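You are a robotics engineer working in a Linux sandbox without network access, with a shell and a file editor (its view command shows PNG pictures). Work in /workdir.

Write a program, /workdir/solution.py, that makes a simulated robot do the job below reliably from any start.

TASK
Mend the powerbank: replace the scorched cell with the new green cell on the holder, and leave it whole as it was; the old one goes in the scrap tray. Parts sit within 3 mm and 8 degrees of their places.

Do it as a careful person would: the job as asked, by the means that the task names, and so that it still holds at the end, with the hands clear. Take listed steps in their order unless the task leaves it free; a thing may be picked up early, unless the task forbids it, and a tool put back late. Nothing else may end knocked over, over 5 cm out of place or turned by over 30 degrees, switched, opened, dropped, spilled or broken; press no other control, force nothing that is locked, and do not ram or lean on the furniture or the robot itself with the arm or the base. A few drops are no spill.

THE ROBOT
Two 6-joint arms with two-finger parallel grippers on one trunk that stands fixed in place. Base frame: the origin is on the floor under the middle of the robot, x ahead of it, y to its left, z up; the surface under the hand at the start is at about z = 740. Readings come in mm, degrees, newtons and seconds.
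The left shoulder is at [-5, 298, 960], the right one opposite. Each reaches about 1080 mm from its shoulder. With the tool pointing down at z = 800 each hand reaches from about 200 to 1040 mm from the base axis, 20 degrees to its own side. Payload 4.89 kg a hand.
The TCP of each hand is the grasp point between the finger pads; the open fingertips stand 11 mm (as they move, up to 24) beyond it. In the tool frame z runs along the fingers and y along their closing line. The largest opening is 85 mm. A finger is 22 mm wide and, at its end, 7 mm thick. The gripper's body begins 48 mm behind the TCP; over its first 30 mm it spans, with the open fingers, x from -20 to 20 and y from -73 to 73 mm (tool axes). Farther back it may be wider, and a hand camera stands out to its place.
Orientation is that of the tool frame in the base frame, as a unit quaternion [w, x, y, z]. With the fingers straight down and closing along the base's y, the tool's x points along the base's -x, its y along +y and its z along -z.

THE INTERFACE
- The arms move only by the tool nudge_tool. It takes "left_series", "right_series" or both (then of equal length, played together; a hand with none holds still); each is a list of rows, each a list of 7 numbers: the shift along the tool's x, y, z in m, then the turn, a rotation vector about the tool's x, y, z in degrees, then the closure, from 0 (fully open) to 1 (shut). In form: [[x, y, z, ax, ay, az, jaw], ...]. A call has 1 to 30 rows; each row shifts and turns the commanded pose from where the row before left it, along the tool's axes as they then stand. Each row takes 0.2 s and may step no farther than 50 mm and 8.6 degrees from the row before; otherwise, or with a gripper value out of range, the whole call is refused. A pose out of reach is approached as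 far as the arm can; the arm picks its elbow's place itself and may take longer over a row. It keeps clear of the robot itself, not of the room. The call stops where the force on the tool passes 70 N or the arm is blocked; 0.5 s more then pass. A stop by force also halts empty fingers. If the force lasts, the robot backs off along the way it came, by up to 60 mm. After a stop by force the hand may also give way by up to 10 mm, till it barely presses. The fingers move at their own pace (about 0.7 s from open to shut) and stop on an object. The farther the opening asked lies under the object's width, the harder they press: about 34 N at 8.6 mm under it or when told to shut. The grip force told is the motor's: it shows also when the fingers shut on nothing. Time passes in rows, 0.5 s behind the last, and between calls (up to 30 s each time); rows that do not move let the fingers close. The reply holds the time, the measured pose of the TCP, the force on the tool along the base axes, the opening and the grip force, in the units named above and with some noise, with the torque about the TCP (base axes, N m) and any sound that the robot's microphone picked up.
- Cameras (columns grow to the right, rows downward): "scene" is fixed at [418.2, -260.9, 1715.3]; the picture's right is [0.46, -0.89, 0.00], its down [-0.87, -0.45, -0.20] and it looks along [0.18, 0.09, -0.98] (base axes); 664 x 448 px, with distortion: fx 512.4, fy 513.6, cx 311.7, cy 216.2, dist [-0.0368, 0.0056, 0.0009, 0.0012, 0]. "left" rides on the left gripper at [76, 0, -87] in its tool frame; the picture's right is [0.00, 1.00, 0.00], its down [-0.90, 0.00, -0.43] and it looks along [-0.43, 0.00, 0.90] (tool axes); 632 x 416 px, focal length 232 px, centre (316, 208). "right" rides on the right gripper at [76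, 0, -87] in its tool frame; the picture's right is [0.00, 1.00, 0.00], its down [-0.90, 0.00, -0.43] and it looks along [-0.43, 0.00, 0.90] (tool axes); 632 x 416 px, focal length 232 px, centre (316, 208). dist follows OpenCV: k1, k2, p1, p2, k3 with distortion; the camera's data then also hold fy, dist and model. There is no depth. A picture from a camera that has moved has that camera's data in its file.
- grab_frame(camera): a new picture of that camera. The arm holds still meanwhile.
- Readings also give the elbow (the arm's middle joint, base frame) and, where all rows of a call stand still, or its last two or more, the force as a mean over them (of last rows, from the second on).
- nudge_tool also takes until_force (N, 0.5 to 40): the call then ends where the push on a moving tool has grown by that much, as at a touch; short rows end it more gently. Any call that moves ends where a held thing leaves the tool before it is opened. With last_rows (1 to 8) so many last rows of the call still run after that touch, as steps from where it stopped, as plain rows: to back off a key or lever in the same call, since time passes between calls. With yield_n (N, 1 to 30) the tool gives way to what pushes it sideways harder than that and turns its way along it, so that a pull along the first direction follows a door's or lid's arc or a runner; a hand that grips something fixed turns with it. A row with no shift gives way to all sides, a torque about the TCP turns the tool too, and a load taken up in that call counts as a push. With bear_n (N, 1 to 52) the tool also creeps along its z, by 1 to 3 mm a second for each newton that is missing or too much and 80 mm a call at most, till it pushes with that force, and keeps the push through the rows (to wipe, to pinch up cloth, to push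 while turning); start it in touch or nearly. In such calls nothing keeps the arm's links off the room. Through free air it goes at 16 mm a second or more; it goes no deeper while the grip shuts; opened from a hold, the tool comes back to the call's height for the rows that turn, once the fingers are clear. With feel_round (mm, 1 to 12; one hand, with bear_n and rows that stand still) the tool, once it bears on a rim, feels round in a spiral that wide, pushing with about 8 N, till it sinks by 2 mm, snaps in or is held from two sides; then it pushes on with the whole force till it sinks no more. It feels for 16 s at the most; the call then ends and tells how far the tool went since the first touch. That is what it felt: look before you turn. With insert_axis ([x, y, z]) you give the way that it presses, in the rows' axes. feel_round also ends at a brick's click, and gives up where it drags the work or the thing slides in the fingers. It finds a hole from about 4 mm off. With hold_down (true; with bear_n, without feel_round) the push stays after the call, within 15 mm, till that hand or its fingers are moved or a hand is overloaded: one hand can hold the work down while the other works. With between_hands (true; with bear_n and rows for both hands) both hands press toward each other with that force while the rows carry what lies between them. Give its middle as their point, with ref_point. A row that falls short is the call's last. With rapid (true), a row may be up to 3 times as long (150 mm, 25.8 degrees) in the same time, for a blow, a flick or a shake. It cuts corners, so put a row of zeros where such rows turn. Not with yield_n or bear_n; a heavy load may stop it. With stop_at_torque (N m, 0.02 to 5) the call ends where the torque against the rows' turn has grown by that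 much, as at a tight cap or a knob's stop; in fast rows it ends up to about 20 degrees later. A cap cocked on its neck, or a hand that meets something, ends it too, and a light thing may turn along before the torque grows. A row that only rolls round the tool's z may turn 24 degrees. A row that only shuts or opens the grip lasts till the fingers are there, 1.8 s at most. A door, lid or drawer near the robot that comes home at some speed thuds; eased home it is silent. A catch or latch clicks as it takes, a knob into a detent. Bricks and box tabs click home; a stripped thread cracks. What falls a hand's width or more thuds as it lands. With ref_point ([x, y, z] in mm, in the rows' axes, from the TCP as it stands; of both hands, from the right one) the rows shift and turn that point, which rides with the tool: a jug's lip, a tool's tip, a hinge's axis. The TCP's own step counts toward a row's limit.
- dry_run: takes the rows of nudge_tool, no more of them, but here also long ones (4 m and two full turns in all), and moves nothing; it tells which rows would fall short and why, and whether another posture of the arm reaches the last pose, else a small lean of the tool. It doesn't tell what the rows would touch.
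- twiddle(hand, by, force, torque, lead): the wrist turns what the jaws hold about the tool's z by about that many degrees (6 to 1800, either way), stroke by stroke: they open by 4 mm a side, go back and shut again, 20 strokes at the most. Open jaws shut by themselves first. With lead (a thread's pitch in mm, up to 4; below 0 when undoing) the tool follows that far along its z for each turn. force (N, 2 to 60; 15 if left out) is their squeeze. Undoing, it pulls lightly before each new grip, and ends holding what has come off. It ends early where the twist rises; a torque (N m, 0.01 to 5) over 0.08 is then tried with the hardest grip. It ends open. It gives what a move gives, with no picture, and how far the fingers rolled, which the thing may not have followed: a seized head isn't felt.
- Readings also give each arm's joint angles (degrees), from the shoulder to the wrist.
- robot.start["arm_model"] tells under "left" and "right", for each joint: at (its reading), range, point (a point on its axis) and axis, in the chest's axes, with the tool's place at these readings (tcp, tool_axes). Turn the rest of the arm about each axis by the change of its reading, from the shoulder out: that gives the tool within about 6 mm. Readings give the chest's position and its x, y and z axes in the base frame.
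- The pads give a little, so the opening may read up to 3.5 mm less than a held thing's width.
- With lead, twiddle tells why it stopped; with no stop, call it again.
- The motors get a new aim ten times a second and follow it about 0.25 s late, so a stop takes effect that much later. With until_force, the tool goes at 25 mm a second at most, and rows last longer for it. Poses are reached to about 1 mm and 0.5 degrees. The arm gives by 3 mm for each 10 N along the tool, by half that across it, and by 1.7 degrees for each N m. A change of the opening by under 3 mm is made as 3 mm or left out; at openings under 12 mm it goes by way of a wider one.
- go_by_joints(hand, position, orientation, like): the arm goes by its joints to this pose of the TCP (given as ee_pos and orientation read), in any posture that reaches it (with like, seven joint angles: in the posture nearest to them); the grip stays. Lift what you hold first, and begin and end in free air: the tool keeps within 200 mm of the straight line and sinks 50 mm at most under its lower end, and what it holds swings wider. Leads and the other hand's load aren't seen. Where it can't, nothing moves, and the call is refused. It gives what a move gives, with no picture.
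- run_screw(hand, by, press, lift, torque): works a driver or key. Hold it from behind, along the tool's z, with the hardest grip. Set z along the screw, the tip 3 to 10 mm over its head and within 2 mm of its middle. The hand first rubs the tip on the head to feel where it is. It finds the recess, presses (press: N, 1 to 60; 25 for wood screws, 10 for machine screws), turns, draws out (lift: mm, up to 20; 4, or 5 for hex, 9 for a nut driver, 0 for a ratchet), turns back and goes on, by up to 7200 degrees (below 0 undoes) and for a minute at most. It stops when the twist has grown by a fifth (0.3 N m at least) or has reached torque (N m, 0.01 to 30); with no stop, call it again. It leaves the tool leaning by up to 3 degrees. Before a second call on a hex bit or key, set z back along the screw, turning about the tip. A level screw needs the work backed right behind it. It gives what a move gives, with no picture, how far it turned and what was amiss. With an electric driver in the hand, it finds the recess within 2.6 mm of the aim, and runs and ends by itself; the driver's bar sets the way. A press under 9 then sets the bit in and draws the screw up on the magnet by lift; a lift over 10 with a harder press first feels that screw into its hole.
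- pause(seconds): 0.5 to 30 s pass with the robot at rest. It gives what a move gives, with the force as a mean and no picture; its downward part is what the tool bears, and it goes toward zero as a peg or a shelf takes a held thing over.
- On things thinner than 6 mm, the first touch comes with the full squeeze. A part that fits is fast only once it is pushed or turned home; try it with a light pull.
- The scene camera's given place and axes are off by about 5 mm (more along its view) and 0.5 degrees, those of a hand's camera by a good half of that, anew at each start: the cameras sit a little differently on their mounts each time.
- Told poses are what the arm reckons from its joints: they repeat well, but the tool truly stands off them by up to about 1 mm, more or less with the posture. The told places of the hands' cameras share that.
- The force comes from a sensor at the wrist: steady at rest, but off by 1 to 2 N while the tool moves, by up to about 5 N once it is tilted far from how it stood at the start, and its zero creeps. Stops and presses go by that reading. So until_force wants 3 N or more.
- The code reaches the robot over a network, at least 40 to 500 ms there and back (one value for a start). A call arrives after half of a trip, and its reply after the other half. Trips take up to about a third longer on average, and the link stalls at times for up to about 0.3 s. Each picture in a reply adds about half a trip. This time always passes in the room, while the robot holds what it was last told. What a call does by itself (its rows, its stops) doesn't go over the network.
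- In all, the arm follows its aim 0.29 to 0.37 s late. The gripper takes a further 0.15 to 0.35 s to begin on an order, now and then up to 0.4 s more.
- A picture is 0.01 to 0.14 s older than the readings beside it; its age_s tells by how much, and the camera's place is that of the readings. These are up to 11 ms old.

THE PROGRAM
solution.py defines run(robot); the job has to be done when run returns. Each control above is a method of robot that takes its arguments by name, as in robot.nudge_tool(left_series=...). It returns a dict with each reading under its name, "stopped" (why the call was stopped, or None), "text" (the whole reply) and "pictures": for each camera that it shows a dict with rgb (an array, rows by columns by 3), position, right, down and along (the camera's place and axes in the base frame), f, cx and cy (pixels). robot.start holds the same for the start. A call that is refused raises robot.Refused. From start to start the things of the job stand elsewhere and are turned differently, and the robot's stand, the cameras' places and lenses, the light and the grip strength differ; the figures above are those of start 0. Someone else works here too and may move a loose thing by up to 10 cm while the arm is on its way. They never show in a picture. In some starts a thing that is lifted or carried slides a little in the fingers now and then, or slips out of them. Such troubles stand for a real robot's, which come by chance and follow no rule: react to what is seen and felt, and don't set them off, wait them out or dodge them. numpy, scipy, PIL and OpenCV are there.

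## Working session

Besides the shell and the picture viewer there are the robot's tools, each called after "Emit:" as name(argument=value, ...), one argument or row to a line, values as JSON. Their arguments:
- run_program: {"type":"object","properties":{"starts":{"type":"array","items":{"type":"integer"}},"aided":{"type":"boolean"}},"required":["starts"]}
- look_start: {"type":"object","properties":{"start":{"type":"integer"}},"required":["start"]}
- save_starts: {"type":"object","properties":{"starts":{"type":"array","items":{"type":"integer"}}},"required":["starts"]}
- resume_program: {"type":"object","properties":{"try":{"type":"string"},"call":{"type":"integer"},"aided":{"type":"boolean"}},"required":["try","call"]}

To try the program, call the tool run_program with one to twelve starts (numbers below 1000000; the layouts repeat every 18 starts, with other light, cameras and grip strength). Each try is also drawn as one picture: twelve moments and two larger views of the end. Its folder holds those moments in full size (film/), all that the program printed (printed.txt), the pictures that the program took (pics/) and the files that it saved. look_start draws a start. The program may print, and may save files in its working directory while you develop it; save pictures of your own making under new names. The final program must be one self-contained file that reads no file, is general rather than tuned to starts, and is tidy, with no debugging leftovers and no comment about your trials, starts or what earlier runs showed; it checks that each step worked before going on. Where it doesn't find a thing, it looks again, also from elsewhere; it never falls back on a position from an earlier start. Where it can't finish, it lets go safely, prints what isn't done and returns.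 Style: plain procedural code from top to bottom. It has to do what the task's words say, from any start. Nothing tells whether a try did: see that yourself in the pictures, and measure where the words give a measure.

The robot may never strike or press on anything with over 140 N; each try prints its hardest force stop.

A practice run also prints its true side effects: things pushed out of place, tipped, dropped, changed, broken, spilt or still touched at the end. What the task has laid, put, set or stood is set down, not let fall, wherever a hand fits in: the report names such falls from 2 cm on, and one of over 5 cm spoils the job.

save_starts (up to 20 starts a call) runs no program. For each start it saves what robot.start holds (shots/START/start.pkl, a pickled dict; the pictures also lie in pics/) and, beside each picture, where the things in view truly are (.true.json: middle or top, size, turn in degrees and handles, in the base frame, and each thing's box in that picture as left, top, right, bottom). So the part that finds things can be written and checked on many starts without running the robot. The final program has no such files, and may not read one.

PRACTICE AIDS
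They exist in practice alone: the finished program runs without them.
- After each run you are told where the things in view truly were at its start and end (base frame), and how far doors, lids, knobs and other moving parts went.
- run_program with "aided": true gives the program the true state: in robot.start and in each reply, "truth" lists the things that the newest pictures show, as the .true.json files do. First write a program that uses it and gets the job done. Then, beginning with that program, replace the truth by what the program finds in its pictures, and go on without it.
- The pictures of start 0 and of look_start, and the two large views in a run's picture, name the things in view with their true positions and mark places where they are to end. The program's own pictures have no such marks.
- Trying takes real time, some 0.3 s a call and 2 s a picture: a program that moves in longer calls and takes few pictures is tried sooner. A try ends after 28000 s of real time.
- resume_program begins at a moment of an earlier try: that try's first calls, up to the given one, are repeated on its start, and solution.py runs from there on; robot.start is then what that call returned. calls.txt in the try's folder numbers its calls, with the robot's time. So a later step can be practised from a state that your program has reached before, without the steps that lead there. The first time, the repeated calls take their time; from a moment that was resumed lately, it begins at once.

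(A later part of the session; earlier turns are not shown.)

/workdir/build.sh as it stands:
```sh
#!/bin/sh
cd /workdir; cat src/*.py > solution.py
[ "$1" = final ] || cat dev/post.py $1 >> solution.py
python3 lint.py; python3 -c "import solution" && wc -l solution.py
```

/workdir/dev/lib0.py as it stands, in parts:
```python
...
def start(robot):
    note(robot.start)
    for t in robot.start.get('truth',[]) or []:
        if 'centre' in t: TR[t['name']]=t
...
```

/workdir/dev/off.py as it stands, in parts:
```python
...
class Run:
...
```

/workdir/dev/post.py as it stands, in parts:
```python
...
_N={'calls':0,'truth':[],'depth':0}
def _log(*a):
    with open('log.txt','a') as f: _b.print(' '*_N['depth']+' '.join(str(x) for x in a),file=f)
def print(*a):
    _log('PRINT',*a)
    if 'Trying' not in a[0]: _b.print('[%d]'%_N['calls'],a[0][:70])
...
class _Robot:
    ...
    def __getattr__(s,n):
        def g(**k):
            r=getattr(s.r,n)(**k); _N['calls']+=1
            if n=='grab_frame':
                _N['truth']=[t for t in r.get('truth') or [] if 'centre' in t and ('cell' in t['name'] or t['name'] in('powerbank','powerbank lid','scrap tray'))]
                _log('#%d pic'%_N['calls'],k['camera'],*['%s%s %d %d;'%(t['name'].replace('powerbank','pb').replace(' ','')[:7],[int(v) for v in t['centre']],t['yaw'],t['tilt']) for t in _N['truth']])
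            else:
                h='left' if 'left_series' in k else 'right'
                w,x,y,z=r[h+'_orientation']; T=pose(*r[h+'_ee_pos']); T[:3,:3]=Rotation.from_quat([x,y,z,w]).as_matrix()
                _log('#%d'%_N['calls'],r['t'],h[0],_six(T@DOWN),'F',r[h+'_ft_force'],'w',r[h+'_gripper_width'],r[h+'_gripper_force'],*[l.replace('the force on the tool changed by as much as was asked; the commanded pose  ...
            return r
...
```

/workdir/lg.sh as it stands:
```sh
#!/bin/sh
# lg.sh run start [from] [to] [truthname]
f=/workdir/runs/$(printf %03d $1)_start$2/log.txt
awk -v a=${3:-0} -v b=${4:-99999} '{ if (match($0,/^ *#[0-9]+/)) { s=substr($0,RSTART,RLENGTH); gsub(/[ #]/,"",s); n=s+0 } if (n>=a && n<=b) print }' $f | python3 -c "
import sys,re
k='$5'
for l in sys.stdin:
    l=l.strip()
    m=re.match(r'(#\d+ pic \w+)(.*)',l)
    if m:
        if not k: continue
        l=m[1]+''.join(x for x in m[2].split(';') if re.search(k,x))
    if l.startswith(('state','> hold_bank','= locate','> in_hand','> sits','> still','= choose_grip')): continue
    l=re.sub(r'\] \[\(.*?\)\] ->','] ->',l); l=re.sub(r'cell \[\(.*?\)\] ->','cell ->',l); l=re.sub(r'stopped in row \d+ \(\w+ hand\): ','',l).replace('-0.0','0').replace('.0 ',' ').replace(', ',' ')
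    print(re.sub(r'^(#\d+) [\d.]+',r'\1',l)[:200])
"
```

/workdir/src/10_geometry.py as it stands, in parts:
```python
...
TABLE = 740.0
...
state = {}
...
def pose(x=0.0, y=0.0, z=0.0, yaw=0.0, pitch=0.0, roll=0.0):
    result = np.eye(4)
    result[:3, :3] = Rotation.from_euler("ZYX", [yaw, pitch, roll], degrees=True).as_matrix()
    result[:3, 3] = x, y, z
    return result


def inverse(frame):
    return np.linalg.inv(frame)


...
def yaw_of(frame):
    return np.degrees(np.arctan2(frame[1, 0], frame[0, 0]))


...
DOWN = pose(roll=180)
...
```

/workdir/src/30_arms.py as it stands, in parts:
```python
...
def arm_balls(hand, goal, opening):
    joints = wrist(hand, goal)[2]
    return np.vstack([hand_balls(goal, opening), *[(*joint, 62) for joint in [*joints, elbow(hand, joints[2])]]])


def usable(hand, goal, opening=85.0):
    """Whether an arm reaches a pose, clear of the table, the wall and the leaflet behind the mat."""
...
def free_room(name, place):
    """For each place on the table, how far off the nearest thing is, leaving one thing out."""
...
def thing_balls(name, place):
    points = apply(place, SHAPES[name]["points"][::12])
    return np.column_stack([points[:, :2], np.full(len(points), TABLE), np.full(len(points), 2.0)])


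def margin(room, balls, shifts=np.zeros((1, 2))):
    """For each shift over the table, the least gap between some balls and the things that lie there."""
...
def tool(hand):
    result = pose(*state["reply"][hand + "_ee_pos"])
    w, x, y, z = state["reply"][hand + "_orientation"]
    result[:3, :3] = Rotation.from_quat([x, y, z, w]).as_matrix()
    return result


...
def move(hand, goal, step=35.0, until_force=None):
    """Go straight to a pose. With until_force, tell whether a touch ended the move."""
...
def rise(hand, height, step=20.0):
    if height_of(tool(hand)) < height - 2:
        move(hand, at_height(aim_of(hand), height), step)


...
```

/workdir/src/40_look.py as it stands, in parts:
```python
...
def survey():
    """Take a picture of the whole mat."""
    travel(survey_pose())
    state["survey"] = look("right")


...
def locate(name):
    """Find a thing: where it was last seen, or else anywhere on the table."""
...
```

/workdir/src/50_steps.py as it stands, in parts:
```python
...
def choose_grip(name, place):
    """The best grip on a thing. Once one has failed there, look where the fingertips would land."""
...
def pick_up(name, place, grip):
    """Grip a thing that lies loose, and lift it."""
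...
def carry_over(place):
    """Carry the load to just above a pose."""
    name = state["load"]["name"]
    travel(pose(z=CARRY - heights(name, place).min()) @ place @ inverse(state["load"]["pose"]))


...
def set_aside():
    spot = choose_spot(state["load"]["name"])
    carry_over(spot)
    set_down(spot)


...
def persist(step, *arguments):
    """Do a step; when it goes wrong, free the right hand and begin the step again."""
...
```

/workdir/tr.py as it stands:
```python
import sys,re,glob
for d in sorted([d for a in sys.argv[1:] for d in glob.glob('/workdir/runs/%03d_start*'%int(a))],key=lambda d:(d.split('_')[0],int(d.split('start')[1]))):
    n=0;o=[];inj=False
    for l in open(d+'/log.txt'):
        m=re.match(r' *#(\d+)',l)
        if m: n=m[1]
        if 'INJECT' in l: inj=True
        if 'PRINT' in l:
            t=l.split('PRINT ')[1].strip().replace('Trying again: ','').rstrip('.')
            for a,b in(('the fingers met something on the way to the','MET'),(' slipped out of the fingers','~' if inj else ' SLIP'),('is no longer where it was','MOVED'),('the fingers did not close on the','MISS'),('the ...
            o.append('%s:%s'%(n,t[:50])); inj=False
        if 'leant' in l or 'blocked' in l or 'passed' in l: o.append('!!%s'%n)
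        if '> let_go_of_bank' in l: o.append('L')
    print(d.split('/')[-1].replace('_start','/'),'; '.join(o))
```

```bash
cd /workdir && cat > dev/odd.py <<'E'

# ======== DEV: lid turned over; new cell left at odd places ========
_stages=stages
def _lay(rests):
    global stages
    stages=lambda n:[(r,pose(z=110)@DOWN) for r in rests]
    try:
        p=locate('lid'); g=choose_grip('lid',p); survey(); pick_up('lid',p,g); set_aside()
    finally: stages=_stages
def _roll(place,dx,dy,z=2):
    inv=inverse(state['load']['pose'])
    place=max([place,place@pose(yaw=180)],key=lambda p:usable('right',p@inv,30))
    carry_over(place); move('right',pose(z=z)@place@inv,step=5,until_force=4)
    T=tool('right'); d=T[:3,:3].T@[dx,dy,0]/1000; j=1-45/85
    state['robot'].nudge_tool(right_series=[[*map(float,d),0,0,0,j]]*4)
    state['reply']=state['robot'].nudge_tool(right_series=[[0,0,-0.02,0,0,0,j]]*2)
    state['aims'].pop('right'); state['load']=None; state['jaw']['right']=j; state['robot'].pause(seconds=4)
_put_in=put_in
def put_in(n):
    if n=='lid' and not _N.get('flipped'):
        _N['flipped']=1; _log('PRINT flip')
        _lay([pose(z=47,pitch=90),pose(z=47,pitch=-90)]); _lay([pose(z=12,roll=180)]); _log('PRINT laid')
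        p=state['places']['lid']; state['places']['lid']=pose(p[0,3],p[1,3],TABLE+52,yaw_of(state['bank']))
    if n=='new cell':
        low,high=state['mat']; H=[t for t in state['robot'].start['truth'] if t['name']=='holder'][0]
        def free(cands):
            room=free_room('new cell',pose(0,0,TABLE))
            return max(cands,key=lambda p:margin(room,thing_balls('new cell',p))[0])
        for k in range(_N.get('k',0),5):
            _N['k']=k+1; persist(fetch,n); _log('PRINT scenario',k)
            if k==0: _roll(pose(*H['centre'][:2],TABLE+20,H['yaw'])@pose(0,28),0,0)
            if k==1: _roll(state['places']['tray']@pose(0,27,14),0,0)
            if k==2: _roll(free([pose(high[0]-45,y,TABLE+9,90) for y in np.arange(low[1]+130,high[1]-60,20)]),16,0)
            if k==3: _roll(free([pose(x,low[1]+110,TABLE+9,0) for x in np.arange(low[0]+60,high[0]-60,20)]),0,-16)
            if k==4: _roll(pose(*H['centre'][:2],TABLE+24,H['yaw']+40)@pose(0,15),0,0)
            rise('right',80); survey()
    _put_in(n)
E
./build.sh dev/odd.py
```

```text
1609 solution.py
```

Emit:
run_program(
  starts=[22,1],
  aided=true,
)

```text
start 22: the program ran to its end; ended at 1074 s after 783 calls; force stops 0; side effects: none; picture: runs/021_start22/film.png
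truly, at the start (base frame, mm): powerbank middle [788.0, -145.0, 755.0], turned -128.0 degrees; green cell middle [625.0, -452.0, 749.0], turned -79.0 degrees; powerbank lid middle [777.0, -158.0, 758.0], turned -128.0 degrees; scrap tray top [807.0, -380.0, 743.0], turned 104.0 degrees; black charger box middle [655.0, 140.0, 753.0], turned -96.0 degrees; holder middle [611.0, -277.0, 747.0], turned -85.0 degrees; brown mailer right inner wall middle [665.0, 241.0, 741.0], turned to 0.0 degrees (shut 90.0, open 0.0); orange cable box middle [775.0, 140.0, 749.0], turned -96.0 degrees; brown mailer right wall top middle [665.0, 275.0, 741.0], turned to 0.0 degrees (shut 90.0, open 0.0); brown mailer right front ear middle [576.0, 319.0, 741.0], turned to -0.0 degrees (shut 90.0, open 0.0); brown mailer right outer wall middle [665.0, 310.0, 741.0], turned to -0.0 degrees (shut 90.0, open 0.0); brown mailer right back ear middle [754.0, 319.0, 741.0], turned to -0.0 degrees (shut 90.0, open 0.0); scrap tray middle [807.0, -380.0, 754.0], turned -76.0 degrees; brown mailer right lid wing middle [845.0, 330.0, 741.0], turned to 0.0 degrees (shut 90.0, open 0.0); brown mailer front wall middle [575.0, 440.0, 741.0], turned to 0.0 degrees (shut 90.0, open 0.0); brown mailer middle [665.0, 440.0, 741.0], turned -90.0 degrees
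truly, at the end (base frame, mm): powerbank middle [786.0, -145.0, 755.0], turned -105.0 degrees; green cell middle [796.0, -165.0, 751.0], turned -105.0 degrees; green cell middle [674.0, -525.0, 749.0], turned -78.0 degrees; cell clamp middle [771.0, -251.0, 752.0], turned -104.0 degrees; powerbank lid middle [675.0, -114.0, 752.0], turned -104.0 degrees; scorched cell middle [807.0, -380.0, 753.0], turned -121.0 degrees; scrap tray top [807.0, -380.0, 743.0], turned 104.0 degrees; brown mailer right front ear middle [576.0, 319.0, 741.0], turned to -0.0 degrees (shut 90.0, open 0.0); black charger box middle [655.0, 140.0, 753.0], turned -96.0 degrees; brown mailer right inner wall middle [665.0, 241.0, 741.0], turned to 0.0 degrees (shut 90.0, open 0.0); brown mailer right wall top middle [665.0, 275.0, 741.0], turned to 0.0 degrees (shut 90.0, open 0.0); brown mailer right outer wall middle [665.0, 310.0, 741.0], turned to -0.0 degrees (shut 90.0, open 0.0); holder middle [611.0, -277.0, 747.0], turned -85.0 degrees; brown mailer middle [665.0, 440.0, 741.0], turned -90.0 degrees; brown mailer right back ear middle [754.0, 319.0, 741.0], turned to -0.0 degrees (shut 90.0, open 0.0); orange cable box middle [775.0, 140.0, 749.0], turned -96.0 degrees
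truly, parts that move: brown mailer right inner wall turns from 90 (shut) to 0 (open) degrees: 0 at the start, 0 to 0 on the way, 0 at the end; brown mailer right wall top turns from 90 (shut) to 0 (open) degrees: 0 at the start, 0 to 0 on the way, 0 at the end; brown mailer right front ear turns from 90 (shut) to 0 (open) degrees: -0 at the start, -0 to -0 on the way, -0 at the end; brown mailer right outer wall turns from 90 (shut) to 0 (open) degrees: -0 at the start, -0 to -0 on the way, -0 at the end; brown mailer right back ear turns from 90 (shut) to 0 (open) degrees: -0 at the start, -0 to -0 on the way, -0 at the end; brown mailer right lid wing turns from 90 (shut) to 0 (open) degrees: 0 at the start, 0 to 0 on the way, 0 at the end; brown mailer front wall turns from 90 (shut) to 0 (open) degrees: 0 at the start, 0 to 0 on the way, 0 at the end; brown mailer left front ear turns from 90 (shut) to 0 (open) degrees: -0 at the start, -0 to -0 on the way, -0 at the end
[779] Stopped: the new cell is nowhere to be seen. Not done: put in the new

start 1: the program ran to its end; ended at 729 s after 400 calls; force stops 0; side effects: none; picture: runs/021_start1/film.png
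truly, at the start (base frame, mm): powerbank middle [697.0, -29.0, 755.0], turned -77.0 degrees; green cell middle [630.0, -196.0, 749.0], turned 11.0 degrees; powerbank lid middle [700.0, -46.0, 758.0], turned -77.0 degrees; scrap tray top [807.0, -206.0, 743.0], turned 129.0 degrees; holder middle [638.0, -381.0, 747.0], turned -78.0 degrees; brown mailer right inner wall middle [665.0, 241.0, 741.0], turned to 0.0 degrees (shut 90.0, open 0.0); black charger box middle [655.0, 140.0, 753.0], turned -96.0 degrees; brown mailer right wall top middle [665.0, 275.0, 741.0], turned to 0.0 degrees (shut 90.0, open 0.0); brown mailer right outer wall middle [665.0, 310.0, 741.0], turned to -0.0 degrees (shut 90.0, open 0.0); brown mailer right front ear middle [576.0, 319.0, 741.0], turned to -0.0 degrees (shut 90.0, open 0.0); brown mailer right back ear middle [754.0, 319.0, 741.0], turned to -0.0 degrees (shut 90.0, open 0.0); orange cable box middle [775.0, 140.0, 749.0], turned -96.0 degrees; brown mailer middle [665.0, 440.0, 741.0], turned -90.0 degrees; brown mailer front wall middle [575.0, 440.0, 741.0], turned to 0.0 degrees (shut 90.0, open 0.0); brown mailer right lid wing middle [845.0, 330.0, 741.0], turned to 0.0 degrees (shut 90.0, open 0.0); brown mailer back wall middle [756.0, 440.0, 741.0], turned to -0.0 degrees (shut 90.0, open 0.0)
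truly, at the end (base frame, mm): powerbank middle [691.0, -30.0, 755.0], turned -78.0 degrees; powerbank lid middle [694.0, -47.0, 758.0], turned -77.0 degrees; scorched cell middle [794.0, -217.0, 753.0], turned -50.0 degrees; scrap tray top [814.0, -199.0, 743.0], turned 129.0 degrees; scrap tray middle [814.0, -199.0, 754.0], turned -51.0 degrees; black charger box middle [655.0, 140.0, 753.0], turned -96.0 degrees; orange cable box middle [775.0, 140.0, 749.0], turned -96.0 degrees; brown mailer right front ear middle [576.0, 319.0, 741.0], turned to -0.0 degrees (shut 90.0, open 0.0); brown mailer right inner wall middle [665.0, 241.0, 741.0], turned to 0.0 degrees (shut 90.0, open 0.0); brown mailer right wall top middle [665.0, 275.0, 741.0], turned to 0.0 degrees (shut 90.0, open 0.0); brown mailer right outer wall middle [665.0, 310.0, 741.0], turned to -0.0 degrees (shut 90.0, open 0.0); brown mailer front wall middle [575.0, 440.0, 741.0], turned to 0.0 degrees (shut 90.0, open 0.0); holder middle [637.0, -381.0, 747.0], turned -77.0 degrees; brown mailer middle [665.0, 440.0, 741.0], turned -90.0 degrees; powerbank leaflet middle [1063.0, -211.0, 873.0], turned -88.0 degrees; brown mailer right back ear middle [754.0, 319.0, 741.0], turned to -0.0 degrees (shut 90.0, open 0.0)
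truly, parts that move: brown mailer right inner wall turns from 90 (shut) to 0 (open) degrees: 0 at the start, 0 to 0 on the way, 0 at the end; brown mailer right wall top turns from 90 (shut) to 0 (open) degrees: 0 at the start, 0 to 0 on the way, 0 at the end; brown mailer right outer wall turns from 90 (shut) to 0 (open) degrees: -0 at the start, -0 to -0 on the way, -0 at the end; brown mailer right front ear turns from 90 (shut) to 0 (open) degrees: -0 at the start, -0 to -0 on the way, -0 at the end; brown mailer right back ear turns from 90 (shut) to 0 (open) degrees: -0 at the start, -0 to -0 on the way, -0 at the end; brown mailer front wall turns from 90 (shut) to 0 (open) degrees: 0 at the start, 0 to 0 on the way, 0 at the end; brown mailer right lid wing turns from 90 (shut) to 0 (open) degrees: 0 at the start, 0 to 0 on the way, 0 at the end; brown mailer back wall turns from 90 (shut) to 0 (open) degrees: -0 at the start, -0 to -0 on the way, -0 at the end
[399] The powerbank is mended.
```

```bash
cd /workdir && python3 tr.py 021; cat > ov.sh <<'E'
#!/bin/sh
# ov.sh run start from to truthregex : overview of searches, grips and troubles
./lg.sh $1 $2 $3 $4 "$5" | grep -E 'PRINT|search|pick_up|snap|pic right' | awk '/pic right/{p=$0;next} /search/{print $0, "|", p; next}{print}' | sed 's/= search//; s/#[0-9]* pic right//; s/greence//g; s/> pick_up [a-z ]*([^)]*)/pick/; s/Trying again: //' | cut -c1-150
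E
chmod +x ov.sh; ./ov.sh 21 22 125 300 greence; echo; ./ov.sh 21 1 110 260 greence
```

```text
021/1 L; 138:scenario 0; 157:scenario 1; 177:scenario 2; 201:scenario 3; !!204; 221:scenario 4; 286:flip; 319:MISS lid; L; 399:OK; L
021/22 L; 94:old cell SLIP; 130:new cell MOVED; 143:new cell is nowhere to be seen; 155:new cell is nowhere to be seen; 167:new cell is nowhere to be seen; 179:new cell is nowhere to be seen; 191:new cell is nowhere to be seen; 203:new cell is nowhere to be seen; 215:new cell is nowhere to be seen; 227:new cell is nowhere to be seen; 239:new cell is nowhere to be seen; 251:new cell is nowhere to be seen; 263:new cell is nowhere to be seen; 275:new cell is nowhere to be seen; 287:new cell is nowhere to be seen; 299:new cell is nowhere to be seen; 311:new cell is nowhere to be seen; 323:new cell is nowhere to be seen; 335:new cell is nowhere to be seen; 347:new cell is nowhere to be seen; 359:new cell is nowhere to be seen; 371:new cell is nowhere to be seen; 383:new cell is nowhere to be seen; 395:new cell is nowhere to be seen; 407:new cell is nowhere to be seen; 419:new cell is nowhere to be seen; 431:new cell is nowhere to be seen; 443:new cell is nowhere to be seen; 455:new cell is nowhere to be seen; 467:new cell is nowhere to be seen; 479:new cell is nowhere to be seen; 491:new cell is nowhere to be seen; 503:new cell is nowhere to be seen; 515:new cell is nowhere to be seen; 527:new cell is nowhere to be seen; 539:new cell is nowhere to be seen; 551:new cell is nowhere to be seen; 563:new cell is nowhere to be seen; 575:new cell is nowhere to be seen; 587:new cell is nowhere to be seen; 599:new cell is nowhere to be seen; 611:new cell is nowhere to be seen; 623:new cell is nowhere to be seen; 635:new cell is nowhere to be seen; 647:new cell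 is nowhere to be seen; 659:new cell is nowhere to be seen; 671:new cell is nowhere to be seen; 683:new cell is nowhere to be seen; 695:new cell is nowhere to be seen; 707:new cell is nowhere to be seen; 719:new cell is nowhere to be seen; 731:new cell is nowhere to be seen; 743:new cell is nowhere to be seen; 755:new cell is nowhere to be seen; 767:new cell is nowhere to be seen; 779:Stopped: new cell is nowhere to be seen. Not done:; L
 [v124,v126] new cell -> [(624.9 -451.5 749.5 -79 -0.1 0),0.78] |  [796 -165 751] -104 11 [625 -452 749] -79 0
pick G(624.5 -449.4 768.5 -79 -10.1 0) w18 o27 c10
PRINT the new cell is no longer where it was.
 [v135,v137] new cell -> [(673.4 -525.4 748.3 -78.1 0 0.0),0.61] |  [796 -165 751] -104 11 [674 -525 749] -78 51
 [] new cell -> [None,-1.00] |  [796 -165 751] -104 11 [674 -525 749] -78 51
 [v139] new cell -> [(674.4 -524.3 749.1 -77.2 0 0.0),0.58] |  [796 -165 751] -104 11 [674 -525 749] -78 51
 [] new cell -> [None,-1.00] |  [796 -165 751] -104 11 [674 -525 749] -78 51
 [v141] new cell -> [(674 -524.1 748.9 -77.5 0 0),0.59] |  [796 -165 751] -104 11 [674 -525 749] -78 51
 [] new cell -> [None,-1.00] |  [796 -165 751] -104 11 [674 -525 749] -78 51
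 [v143] new cell -> [(675 -524.5 749.2 -77.7 0 0.0),0.53] |  [796 -164 751] -104 11 [674 -525 749] -78 51
 [] new cell -> [None,-1.00] |  [796 -164 751] -104 11 [674 -525 749] -78 51
PRINT the new cell is nowhere to be seen.
 [v147,v149] new cell -> [(673.2 -525 748.5 -78 0 0.0),0.61] |  [796 -165 751] -104 11 [674 -525 749] -78 51
 [] new cell -> [None,-1.00] |  [796 -165 751] -104 11 [674 -525 749] -78 51
 [v151] new cell -> [(677.2 -534.9 748.9 102.7 0 0.0),0.29] |  [796 -165 751] -104 11 [674 -525 749] -78 51
 [] new cell -> [None,-1.00] |  [796 -165 751] -104 11 [674 -525 749] -78 51
 [v153] new cell -> [(674 -524.4 748.8 -77 0 0),0.60] |  [796 -165 751] -104 11 [674 -525 749] -78 51
 [] new cell -> [None,-1.00] |  [796 -165 751] -104 11 [674 -525 749] -78 51
 [v155] new cell -> [(674.8 -524.7 749.2 -77.5 0 0.0),0.53] |  [796 -164 751] -104 11 [674 -525 749] -78 51
 [] new cell -> [None,-1.00] |  [796 -164 751] -104 11 [674 -525 749] -78 51
PRINT the new cell is nowhere to be seen.
 [v159,v161] new cell -> [(673.5 -525 748.3 -77.8 0 0.0),0.61] |  [796 -165 751] -104 11 [674 -525 749] -78 51
 [] new cell -> [None,-1.00] |  [796 -165 751] -104 11 [674 -525 749] -78 51
 [v163] new cell -> [(676.8 -535 748.9 102.1 0 0.0),0.30] |  [796 -165 751] -104 11 [674 -525 749] -78 51
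 [] new cell -> [None,-1.00] |  [796 -165 751] -104 11 [674 -525 749] -78 51
 [v165] new cell -> [(674.3 -524.4 748.9 -77.6 0 0.0),0.60] |  [796 -165 751] -104 11 [674 -525 749] -78 51
 [] new cell -> [None,-1.00] |  [796 -165 751] -104 11 [674 -525 749] -78 51
 [v167] new cell -> [(674.8 -524.5 749.2 -77.9 0 0.0),0.52] |  [796 -164 751] -104 11 [674 -525 749] -78 51
 [] new cell -> [None,-1.00] |  [796 -164 751] -104 11 [674 -525 749] -78 51
PRINT the new cell is nowhere to be seen.
 [v171,v173] new cell -> [(673.5 -525.4 748.2 -78 0 0.0),0.61] |  [796 -165 751] -104 11 [674 -525 749] -78 51
 [] new cell -> [None,-1.00] |  [796 -165 751] -104 11 [674 -525 749] -78 51
 [v175] new cell -> [(674.7 -524.2 749.1 -77.3 0 0),0.54] |  [796 -165 751] -104 11 [674 -525 749] -78 51
 [] new cell -> [None,-1.00] |  [796 -165 751] -104 11 [674 -525 749] -78 51
 [v177] new cell -> [(674 -524.4 748.9 -77.2 0 0.0),0.58] |  [796 -165 751] -104 11 [674 -525 749] -78 51
 [] new cell -> [None,-1.00] |  [796 -165 751] -104 11 [674 -525 749] -78 51
 [v179] new cell -> [(681 -531.4 749 84.7 0 0),0.27] |  [796 -165 751] -104 11 [674 -525 749] -78 51
 [] new cell -> [None,-1.00] |  [796 -165 751] -104 11 [674 -525 749] -78 51
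PRINT the new cell is nowhere to be seen.
 [v183,v185] new cell -> [(673.3 -525.2 748.4 -77.8 0 0.0),0.61] |  [796 -165 751] -104 11 [674 -525 749] -78 51
 [] new cell -> [None,-1.00] |  [796 -165 751] -104 11 [674 -525 749] -78 51
 [v187] new cell -> [(674.5 -524.4 749.1 -77 0 0.0),0.58] |  [796 -165 751] -104 11 [674 -525 749] -78 51
 [] new cell -> [None,-1.00] |  [796 -165 751] -104 11 [674 -525 749] -78 51
 [v189] new cell -> [(673.8 -524.2 748.9 -77.3 0 0.0),0.58] |  [796 -165 751] -104 11 [674 -525 749] -78 51
 [] new cell -> [None,-1.00] |  [796 -165 751] -104 11 [674 -525 749] -78 51
 [v191] new cell -> [(674.9 -524.2 749.2 -77.4 0 0.0),0.51] |  [796 -164 751] -104 11 [674 -525 749] -78 51
 [] new cell -> [None,-1.00] |  [796 -164 751] -104 11 [674 -525 749] -78 51
PRINT the new cell is nowhere to be seen.
 [v195,v197] new cell -> [(673.5 -525.1 748.4 -78 0 0.0),0.62] |  [796 -165 751] -104 11 [674 -525 749] -78 51
 [] new cell -> [None,-1.00] |  [796 -165 751] -104 11 [674 -525 749] -78 51
 [v199] new cell -> [(677.3 -534.9 748.9 102.7 0 0.0),0.30] |  [796 -165 751] -104 11 [674 -525 749] -78 51
 [] new cell -> [None,-1.00] |  [796 -165 751] -104 11 [674 -525 749] -78 51
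 [v201] new cell -> [(674 -524.5 748.9 -77.2 0 0.0),0.59] |  [796 -165 751] -104 11 [674 -525 749] -78 51
 [] new cell -> [None,-1.00] |  [796 -165 751] -104 11 [674 -525 749] -78 51
 [v203] new cell -> [(674.9 -524.1 749.2 -77.7 0 0.0),0.53] |  [796 -164 751] -104 11 [674 -525 749] -78 51
 [] new cell -> [None,-1.00] |  [796 -164 751] -104 11 [674 -525 749] -78 51
PRINT the new cell is nowhere to be seen.
 [v207,v209] new cell -> [(673.7 -525.5 748.1 -77.9 0 0.0),0.61] |  [796 -165 751] -104 11 [674 -525 749] -78 51
 [] new cell -> [None,-1.00] |  [796 -165 751] -104 11 [674 -525 749] -78 51
 [v211] new cell -> [(674.5 -524.5 749.1 -77.7 0 0.0),0.56] |  [796 -165 751] -104 11 [674 -525 749] -78 51
 [] new cell -> [None,-1.00] |  [796 -165 751] -104 11 [674 -525 749] -78 51
 [v213] new cell -> [(674.1 -524.4 748.9 -77.7 0 0.0),0.58] |  [796 -165 751] -104 11 [674 -525 749] -78 51
 [] new cell -> [None,-1.00] |  [796 -165 751] -104 11 [674 -525 749] -78 51
 [v215] new cell -> [(674.6 -524.1 749.2 -78.1 0 0.0),0.53] |  [796 -165 751] -104 11 [674 -525 749] -78 51
 [] new cell -> [None,-1.00] |  [796 -165 751] -104 11 [674 -525 749] -78 51
PRINT the new cell is nowhere to be seen.
 [v219,v221] new cell -> [(673.6 -525.1 748.2 -78.1 0 0.0),0.63] |  [796 -165 751] -104 11 [674 -525 749] -78 51
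 [] new cell -> [None,-1.00] |  [796 -165 751] -104 11 [674 -525 749] -78 51
 [v223] new cell -> [(674.4 -524.3 749.1 -77.5 0 0.0),0.56] |  [796 -165 751] -104 11 [674 -525 749] -78 51
 [] new cell -> [None,-1.00] |  [796 -165 751] -104 11 [674 -525 749] -78 51
 [v225] new cell -> [(673.9 -524.6 748.9 -77.6 0 0.0),0.60] |  [796 -165 751] -104 11 [674 -525 749] -78 51
 [] new cell -> [None,-1.00] |  [796 -165 751] -104 11 [674 -525 749] -78 51
 [v227] new cell -> [(674.7 -524.3 749.2 -77.9 0 0.0),0.50] |  [796 -164 751] -104 11 [674 -525 749] -78 51
 [] new cell -> [None,-1.00] |  [796 -164 751] -104 11 [674 -525 749] -78 51
PRINT the new cell is nowhere to be seen.
 [v231,v233] new cell -> [(673.4 -525.1 748.5 -77.9 0 0.0),0.62] |  [796 -165 751] -104 11 [674 -525 749] -78 51
 [] new cell -> [None,-1.00] |  [796 -165 751] -104 11 [674 -525 749] -78 51
 [v235] new cell -> [(674.6 -524.4 749.1 -77.3 0 0.0),0.55] |  [796 -165 751] -104 11 [674 -525 749] -78 51
 [] new cell -> [None,-1.00] |  [796 -165 751] -104 11 [674 -525 749] -78 51
 [v237] new cell -> [(674.2 -524.4 748.9 -77.6 0 0.0),0.60] |  [796 -165 751] -104 11 [674 -525 749] -78 51
 [] new cell -> [None,-1.00] |  [796 -165 751] -104 11 [674 -525 749] -78 51
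 [v239] new cell -> [(674.9 -524.1 749.2 -77.4 0 0.0),0.51] |  [796 -165 751] -104 11 [674 -525 749] -78 51
 [] new cell -> [None,-1.00] |  [796 -165 751] -104 11 [674 -525 749] -78 51
PRINT the new cell is nowhere to be seen.
 [v243,v245] new cell -> [(673.8 -525.5 748.2 -78.1 0 0.0),0.62] |  [796 -165 751] -104 11 [674 -525 749] -78 51
 [] new cell -> [None,-1.00] |  [796 -165 751] -104 11 [674 -525 749] -78 51
 [v247] new cell -> [(676.8 -535.1 748.9 102.5 0 0.0),0.30] |  [796 -165 751] -104 11 [674 -525 749] -78 51
 [] new cell -> [None,-1.00] |  [796 -165 751] -104 11 [674 -525 749] -78 51
 [v249] new cell -> [(674.1 -524.2 748.9 -77.2 0 0),0.58] |  [796 -165 751] -104 11 [674 -525 749] -78 51
 [] new cell -> [None,-1.00] |  [796 -165 751] -104 11 [674 -525 749] -78 51
 [v251] new cell -> [(675.1 -524.1 749.2 -77.6 0 0),0.53] |  [796 -165 751] -104 11 [674 -525 749] -78 51
 [] new cell -> [None,-1.00] |  [796 -165 751] -104 11 [674 -525 749] -78 51
PRINT the new cell is nowhere to be seen.
 [v255,v257] new cell -> [(673.7 -525.2 748.4 -77.9 0 0.0),0.62] |  [796 -165 751] -104 11 [674 -525 749] -78 51
 [] new cell -> [None,-1.00] |  [796 -165 751] -104 11 [674 -525 749] -78 51
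 [v259] new cell -> [(674.4 -524.2 749.1 -78 0 0.0),0.57] |  [796 -165 751] -105 11 [674 -525 749] -78 51
 [] new cell -> [None,-1.00] |  [796 -165 751] -105 11 [674 -525 749] -78 51
 [v261] new cell -> [(673.9 -523.9 748.9 -77.3 0 0),0.60] |  [796 -165 751] -105 11 [674 -525 749] -78 51
 [] new cell -> [None,-1.00] |  [796 -165 751] -105 11 [674 -525 749] -78 51
 [v263] new cell -> [(674.9 -524.5 749.2 -77.4 0 0.0),0.53] |  [796 -165 751] -104 11 [674 -525 749] -78 51
 [] new cell -> [None,-1.00] |  [796 -165 751] -104 11 [674 -525 749] -78 51
PRINT the new cell is nowhere to be seen.
 [v267,v269] new cell -> [(673.6 -525.3 748.3 -77.8 0 0.0),0.61] |  [796 -165 751] -105 11 [674 -525 749] -78 51
 [] new cell -> [None,-1.00] |  [796 -165 751] -105 11 [674 -525 749] -78 51
 [v271] new cell -> [(674 -524.1 749.1 -77.6 0 0.0),0.57] |  [796 -165 751] -105 11 [674 -525 749] -78 51
 [] new cell -> [None,-1.00] |  [796 -165 751] -105 11 [674 -525 749] -78 51
 [v273] new cell -> [(673.8 -524.3 748.9 -77.3 0 0.0),0.60] |  [796 -165 751] -105 11 [674 -525 749] -78 51
 [] new cell -> [None,-1.00] |  [796 -165 751] -105 11 [674 -525 749] -78 51
 [v275] new cell -> [(675 -524.1 749.2 -77.7 0 0.0),0.53] |  [796 -165 751] -105 11 [674 -525 749] -78 51
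 [] new cell -> [None,-1.00] |  [796 -165 751] -105 11 [674 -525 749] -78 51
PRINT the new cell is nowhere to be seen.
 [v279,v281] new cell -> [(673.4 -525.2 748.4 -78.1 0 0.0),0.62] |  [796 -165 751] -105 11 [674 -525 749] -78 51
 [] new cell -> [None,-1.00] |  [796 -165 751] -105 11 [674 -525 749] -78 51
 [v283] new cell -> [(674.2 -524.2 749.1 -77.4 0 0.0),0.57] |  [796 -165 751] -105 11 [674 -525 749] -78 51
 [] new cell -> [None,-1.00] |  [796 -165 751] -105 11 [674 -525 749] -78 51
 [v285] new cell -> [(673.9 -524.4 748.9 -77.1 0 0.0),0.58] |  [796 -165 751] -105 11 [674 -525 749] -78 51
 [] new cell -> [None,-1.00] |  [796 -165 751] -105 11 [674 -525 749] -78 51
 [v287] new cell -> [(674.4 -524 749.2 -77.5 0 0),0.53] |  [796 -165 751] -105 11 [674 -525 749] -78 51
 [] new cell -> [None,-1.00] |  [796 -165 751] -105 11 [674 -525 749] -78 51
PRINT the new cell is nowhere to be seen.
 [v291,v293] new cell -> [(673.3 -525 748.4 -78.1 0 0.0),0.62] |  [796 -165 751] -105 11 [674 -525 749] -78 51
 [] new cell -> [None,-1.00] |  [796 -165 751] -105 11 [674 -525 749] -78 51
 [v295] new cell -> [(674.7 -524 749.1 -77.5 0 0.0),0.58] |  [796 -165 751] -105 11 [674 -525 749] -78 51
 [] new cell -> [None,-1.00] |  [796 -165 751] -105 11 [674 -525 749] -78 51
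 [v297] new cell -> [(674 -524.5 748.9 -77 0 0),0.58] |  [796 -165 751] -105 11 [674 -525 749] -78 51
 [] new cell -> [None,-1.00] |  [796 -165 751] -105 11 [674 -525 749] -78 51
 [v299] new cell -> [(675 -524.3 749.2 -77.7 0 0.0),0.50] |  [796 -165 751] -105 11 [674 -525 749] -78 51
 [] new cell -> [None,-1.00] |  [796 -165 751] -105 11 [674 -525 749] -78 51
PRINT the new cell is nowhere to be seen.

 [v108,v110] new cell -> [(627.2 -195.9 749.2 11.6 -0.1 0.0),0.79] |  [717 -34 751] -51 11 [630 -196 749] 11 0
pick G(627.2 -195.9 768.3 -168.4 0.1 0) w18 o27 c5
 [v128,v130] new cell -> [(668.4 -175.3 749.8 -50.1 0 0.0),0.78] |  [717 -34 751] -51 11 [671 -176 749] -50 15
pick G(668.4 -175.3 768.9 -50.1 0 0) w18 o27 c0
PRINT scenario 0
 [v147,v149] new cell -> [(662.7 -376.3 756.1 -78.6 -2.8 0.0),0.77] |  [718 -34 751] -51 11 [665 -378 755] -78 11
pick G(662.6 -375.7 775.1 -78.6 -2.8 0) w18 o27 c0
PRINT scenario 1
 [v167,v169] new cell -> [(838.7 -191.5 754.3 130 0 0.0),0.82] |  [717 -34 751] -51 11 [834 -184 753] -50 4
pick G(838.7 -191.5 773.3 130 0 0.0) w18 o22 c6
PRINT scenario 2
 [v187,v189] new cell -> [(883.3 -351.5 749.3 -90 0 0.0),0.82] |  [717 -34 751] -51 11 [886 -353 749] -90 56
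 [v191,v193] new cell -> [(883.5 -351.8 749.2 -89.8 -0.1 0.0),0.82] |  [717 -34 751] -51 11 [886 -353 749] -90 56
pick G(880.5 -351.8 768 -89.8 -0.1 9.0) w18 o27 c9
PRINT scenario 3
 [v211,v213] new cell -> [(782.6 -421.8 749.4 -178.7 0 0.0),0.76] |  [717 -34 751] -51 11 [783 -423 749] -179 146
pick G(782.6 -418.8 768.2 -178.7 0 9.0) w18 o27 c9
PRINT scenario 4
 [v230,v232] new cell -> [(645.9 -369.4 756.4 -43 -1.6 0.0),0.74] |  [717 -34 751] -51 11 [648 -371 755] -42 129
pick G(645.6 -369.1 775.4 -43 -1.6 0) w18 o27 c0
```

```bash
cd /workdir && sed -i 's/| cut -c1-150/| cut -c1-150 | head -${6:-40}/' ov.sh; python3 - <<'E'
s=open('/workdir/tr.py').read(); print(s)
E
./lg.sh 21 1 204 204; ./lg.sh 21 1 311 322 pblid | cut -c1-150
```

```text
import sys,re,glob
for d in sorted([d for a in sys.argv[1:] for d in glob.glob('/workdir/runs/%03d_start*'%int(a))],key=lambda d:(d.split('_')[0],int(d.split('start')[1]))):
    n=0;o=[];inj=False
    for l in open(d+'/log.txt'):
        m=re.match(r' *#(\d+)',l)
        if m: n=m[1]
        if 'INJECT' in l: inj=True
        if 'PRINT' in l:
            t=l.split('PRINT ')[1].strip().replace('Trying again: ','').rstrip('.')
            for a,b in(('the fingers met something on the way to the','MET'),(' slipped out of the fingers','~' if inj else ' SLIP'),('is no longer where it was','MOVED'),('the fingers did not close on the','MISS'),('the ',''),('The powerbank is mended','OK')): t=t.replace(a,b)
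            o.append('%s:%s'%(n,t[:50])); inj=False
        if 'leant' in l or 'blocked' in l or 'passed' in l: o.append('!!%s'%n)
        if '> let_go_of_bank' in l: o.append('L')
    print(d.split('/')[-1].replace('_start','/'),'; '.join(o))

#204 r (783 -423.3 770 -179 0.1 -0.1) F [-0.3 -1.0 0.0] w 45.3 0 the right forearm leant on something up to 72 N hardest press of base trunk or arm so far: 72 N stops so far: 1 the arm was blocked (fo
#311 pic right pblid[620 -104 787] 129 90
= search [v309,v311] lid [] -> [(618.4 -104 787 -149.5 89.9 81.1),0.95]
#312 r (707.4 -248.7 1049.9 -179.9 -0.1 -0.1) F [-1.4 -0.3 -0.2] w 85.1 0.1 hardest press of base trunk or arm so far: 72 N stops so far: 1
#313 pic right pblid[620 -104 787] 129 90
> pick_up lid (618.4 -104 787 30.5 -89.9 -81.1) G(614.6 -99.3 794 -50.7 45 -0.2) w60 o74 c135
#314 r (625 -112.4 879.1 -50.7 44.8 -0.3) F [-1.8 -1.7 -0.5] w 84.9 0.1 hardest press of base trunk or arm so far: 72 N stops so far: 1
#315 pic right pblid[620 -104 787] 129 90
~ refine lid [v315] d (0 0.3 0.1 0 0 -0.7) like 0.95
= still_there -> (618.6 -103.7 787 29.7 -89.9 -81.0)
#316 r (625.1 -112.5 879.1 -50.8 44.6 -0.3) F [-1.7 -1.2 -0.7] w 74.1 0 hardest press of base trunk or arm so far: 72 N stops so far: 1
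#317 r (625.5 -112.7 811.6 -51.3 45 0.0) F [-1.3 -2.4 -1.3] w 74.1 0.1 hardest press of base trunk or arm so far: 72 N stops so far: 1
#318 r (614.6 -99.3 794.5 -51.3 45 -0.1) F [-1.5 -1.9 -1.0] w 74.1 0.1 hardest press of base trunk or arm so far: 72 N stops so far: 1
#319 r (614.6 -99.4 794.7 -51.3 45 -0.1) F [-1.2 -2.4 -1.1] w 68.3 32.9 hardest press of base trunk or arm so far: 72 N stops so far: 1
PRINT Trying again: the fingers did not close on the lid.
> empty_hand
#320 r (614.6 -99.5 794.7 -51.3 45 -0.1) F [-1.6 -2.2 -1.0] w 72.5 0.1 hardest press of base trunk or arm so far: 72 N stops so far: 1
#321 r (625.1 -113 810.7 -51.3 45 -0.1) F [-2.3 -1.4 -2.4] w 72.5 0 hardest press of base trunk or arm so far: 72 N stops so far: 1
#322 r (625 -112.7 819.9 -51.3 45 -0.1) F [-2.2 -2.5 -2.6] w 72.5 0 hardest press of base trunk or arm so far: 72 N stops so far: 1
```

```bash
cd /workdir && python3 - <<'E'
s=open('/workdir/dev/post.py').read()
s=s.replace("and 'joints allow' not in l","and 'joints allow' not in l and 'so far' not in l")
open('/workdir/dev/post.py','w').write(s)
s=open('/workdir/tr.py').read()
s=s.replace("            o.append('%s:%s'%(n,t[:50])); inj=False","            inj=False\n            if o and o[-1].rstrip('+').endswith(t[:50]): o[-1]+='+'\n            else: o.append('%s:%s'%(n,t[:50]))")
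open('/workdir/tr.py','w').write(s)
E
cat > t8.py <<'E'
exec(open('dev/off.py').read())
R=Run(21,1); print(state['mat'])
B=arm_balls('right',pose(783,-423.3,770,-179)@DOWN,45)[-4:]; print(B, B[:,1]-B[:,3])
E
python3 t8.py; grep -h 'leant' runs/*/log.txt | cut -c1-200 | head -5
```

```text
[[ 542.5 -492.5]
 [ 880.    -5. ]]
[[ 783.   -423.3  1012.     62.  ]
 [ 684.79 -404.46 1012.     62.  ]
 [ 660.86 -529.18 1012.     62.  ]
 [ 359.39 -474.41 1256.5    62.  ]] [-485.3  -466.46 -591.18 -536.41]
   #123 202.5 r (674.0 -441.5 844.7 179.8 -0.1 -0.2) F [-0.2, 0.1, -0.2] w 85.1 0.0 the right forearm leant on something, up to 6 N
   #125 206.2 r (660.9 -408.8 815.2 98.3 -4.0 0.1) F [-0.1, -0.2, -0.2] w 85.1 0.1 the right forearm leant on something, up to 6 N
  #107 161.2 r (630.2 -499.4 844.7 -179.8 -0.0 0.1) F [0.7, 0.0, 0.0] w 85.2 0.0 the right forearm leant on something, up to 34 N stops so far: 1 stopped in row 2 (right hand): the arm was blocked (fo
  #114 169.4 r (630.2 -498.2 844.9 -179.9 -0.1 -0.1) F [0.6, 0.3, 0.8] w 85.2 0.2 the right forearm leant on something, up to 48 N stops so far: 2 stopped in row 2 (right hand): the arm was blocked (f
  #121 176.6 r (629.8 -511.3 845.5 -179.9 0.1 0.1) F [1.0, 0.8, 1.0] w 84.9 0.1 the right forearm leant on something, up to 49 N stops so far: 3 stopped in row 2 (right hand): the arm was blocked (for
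```

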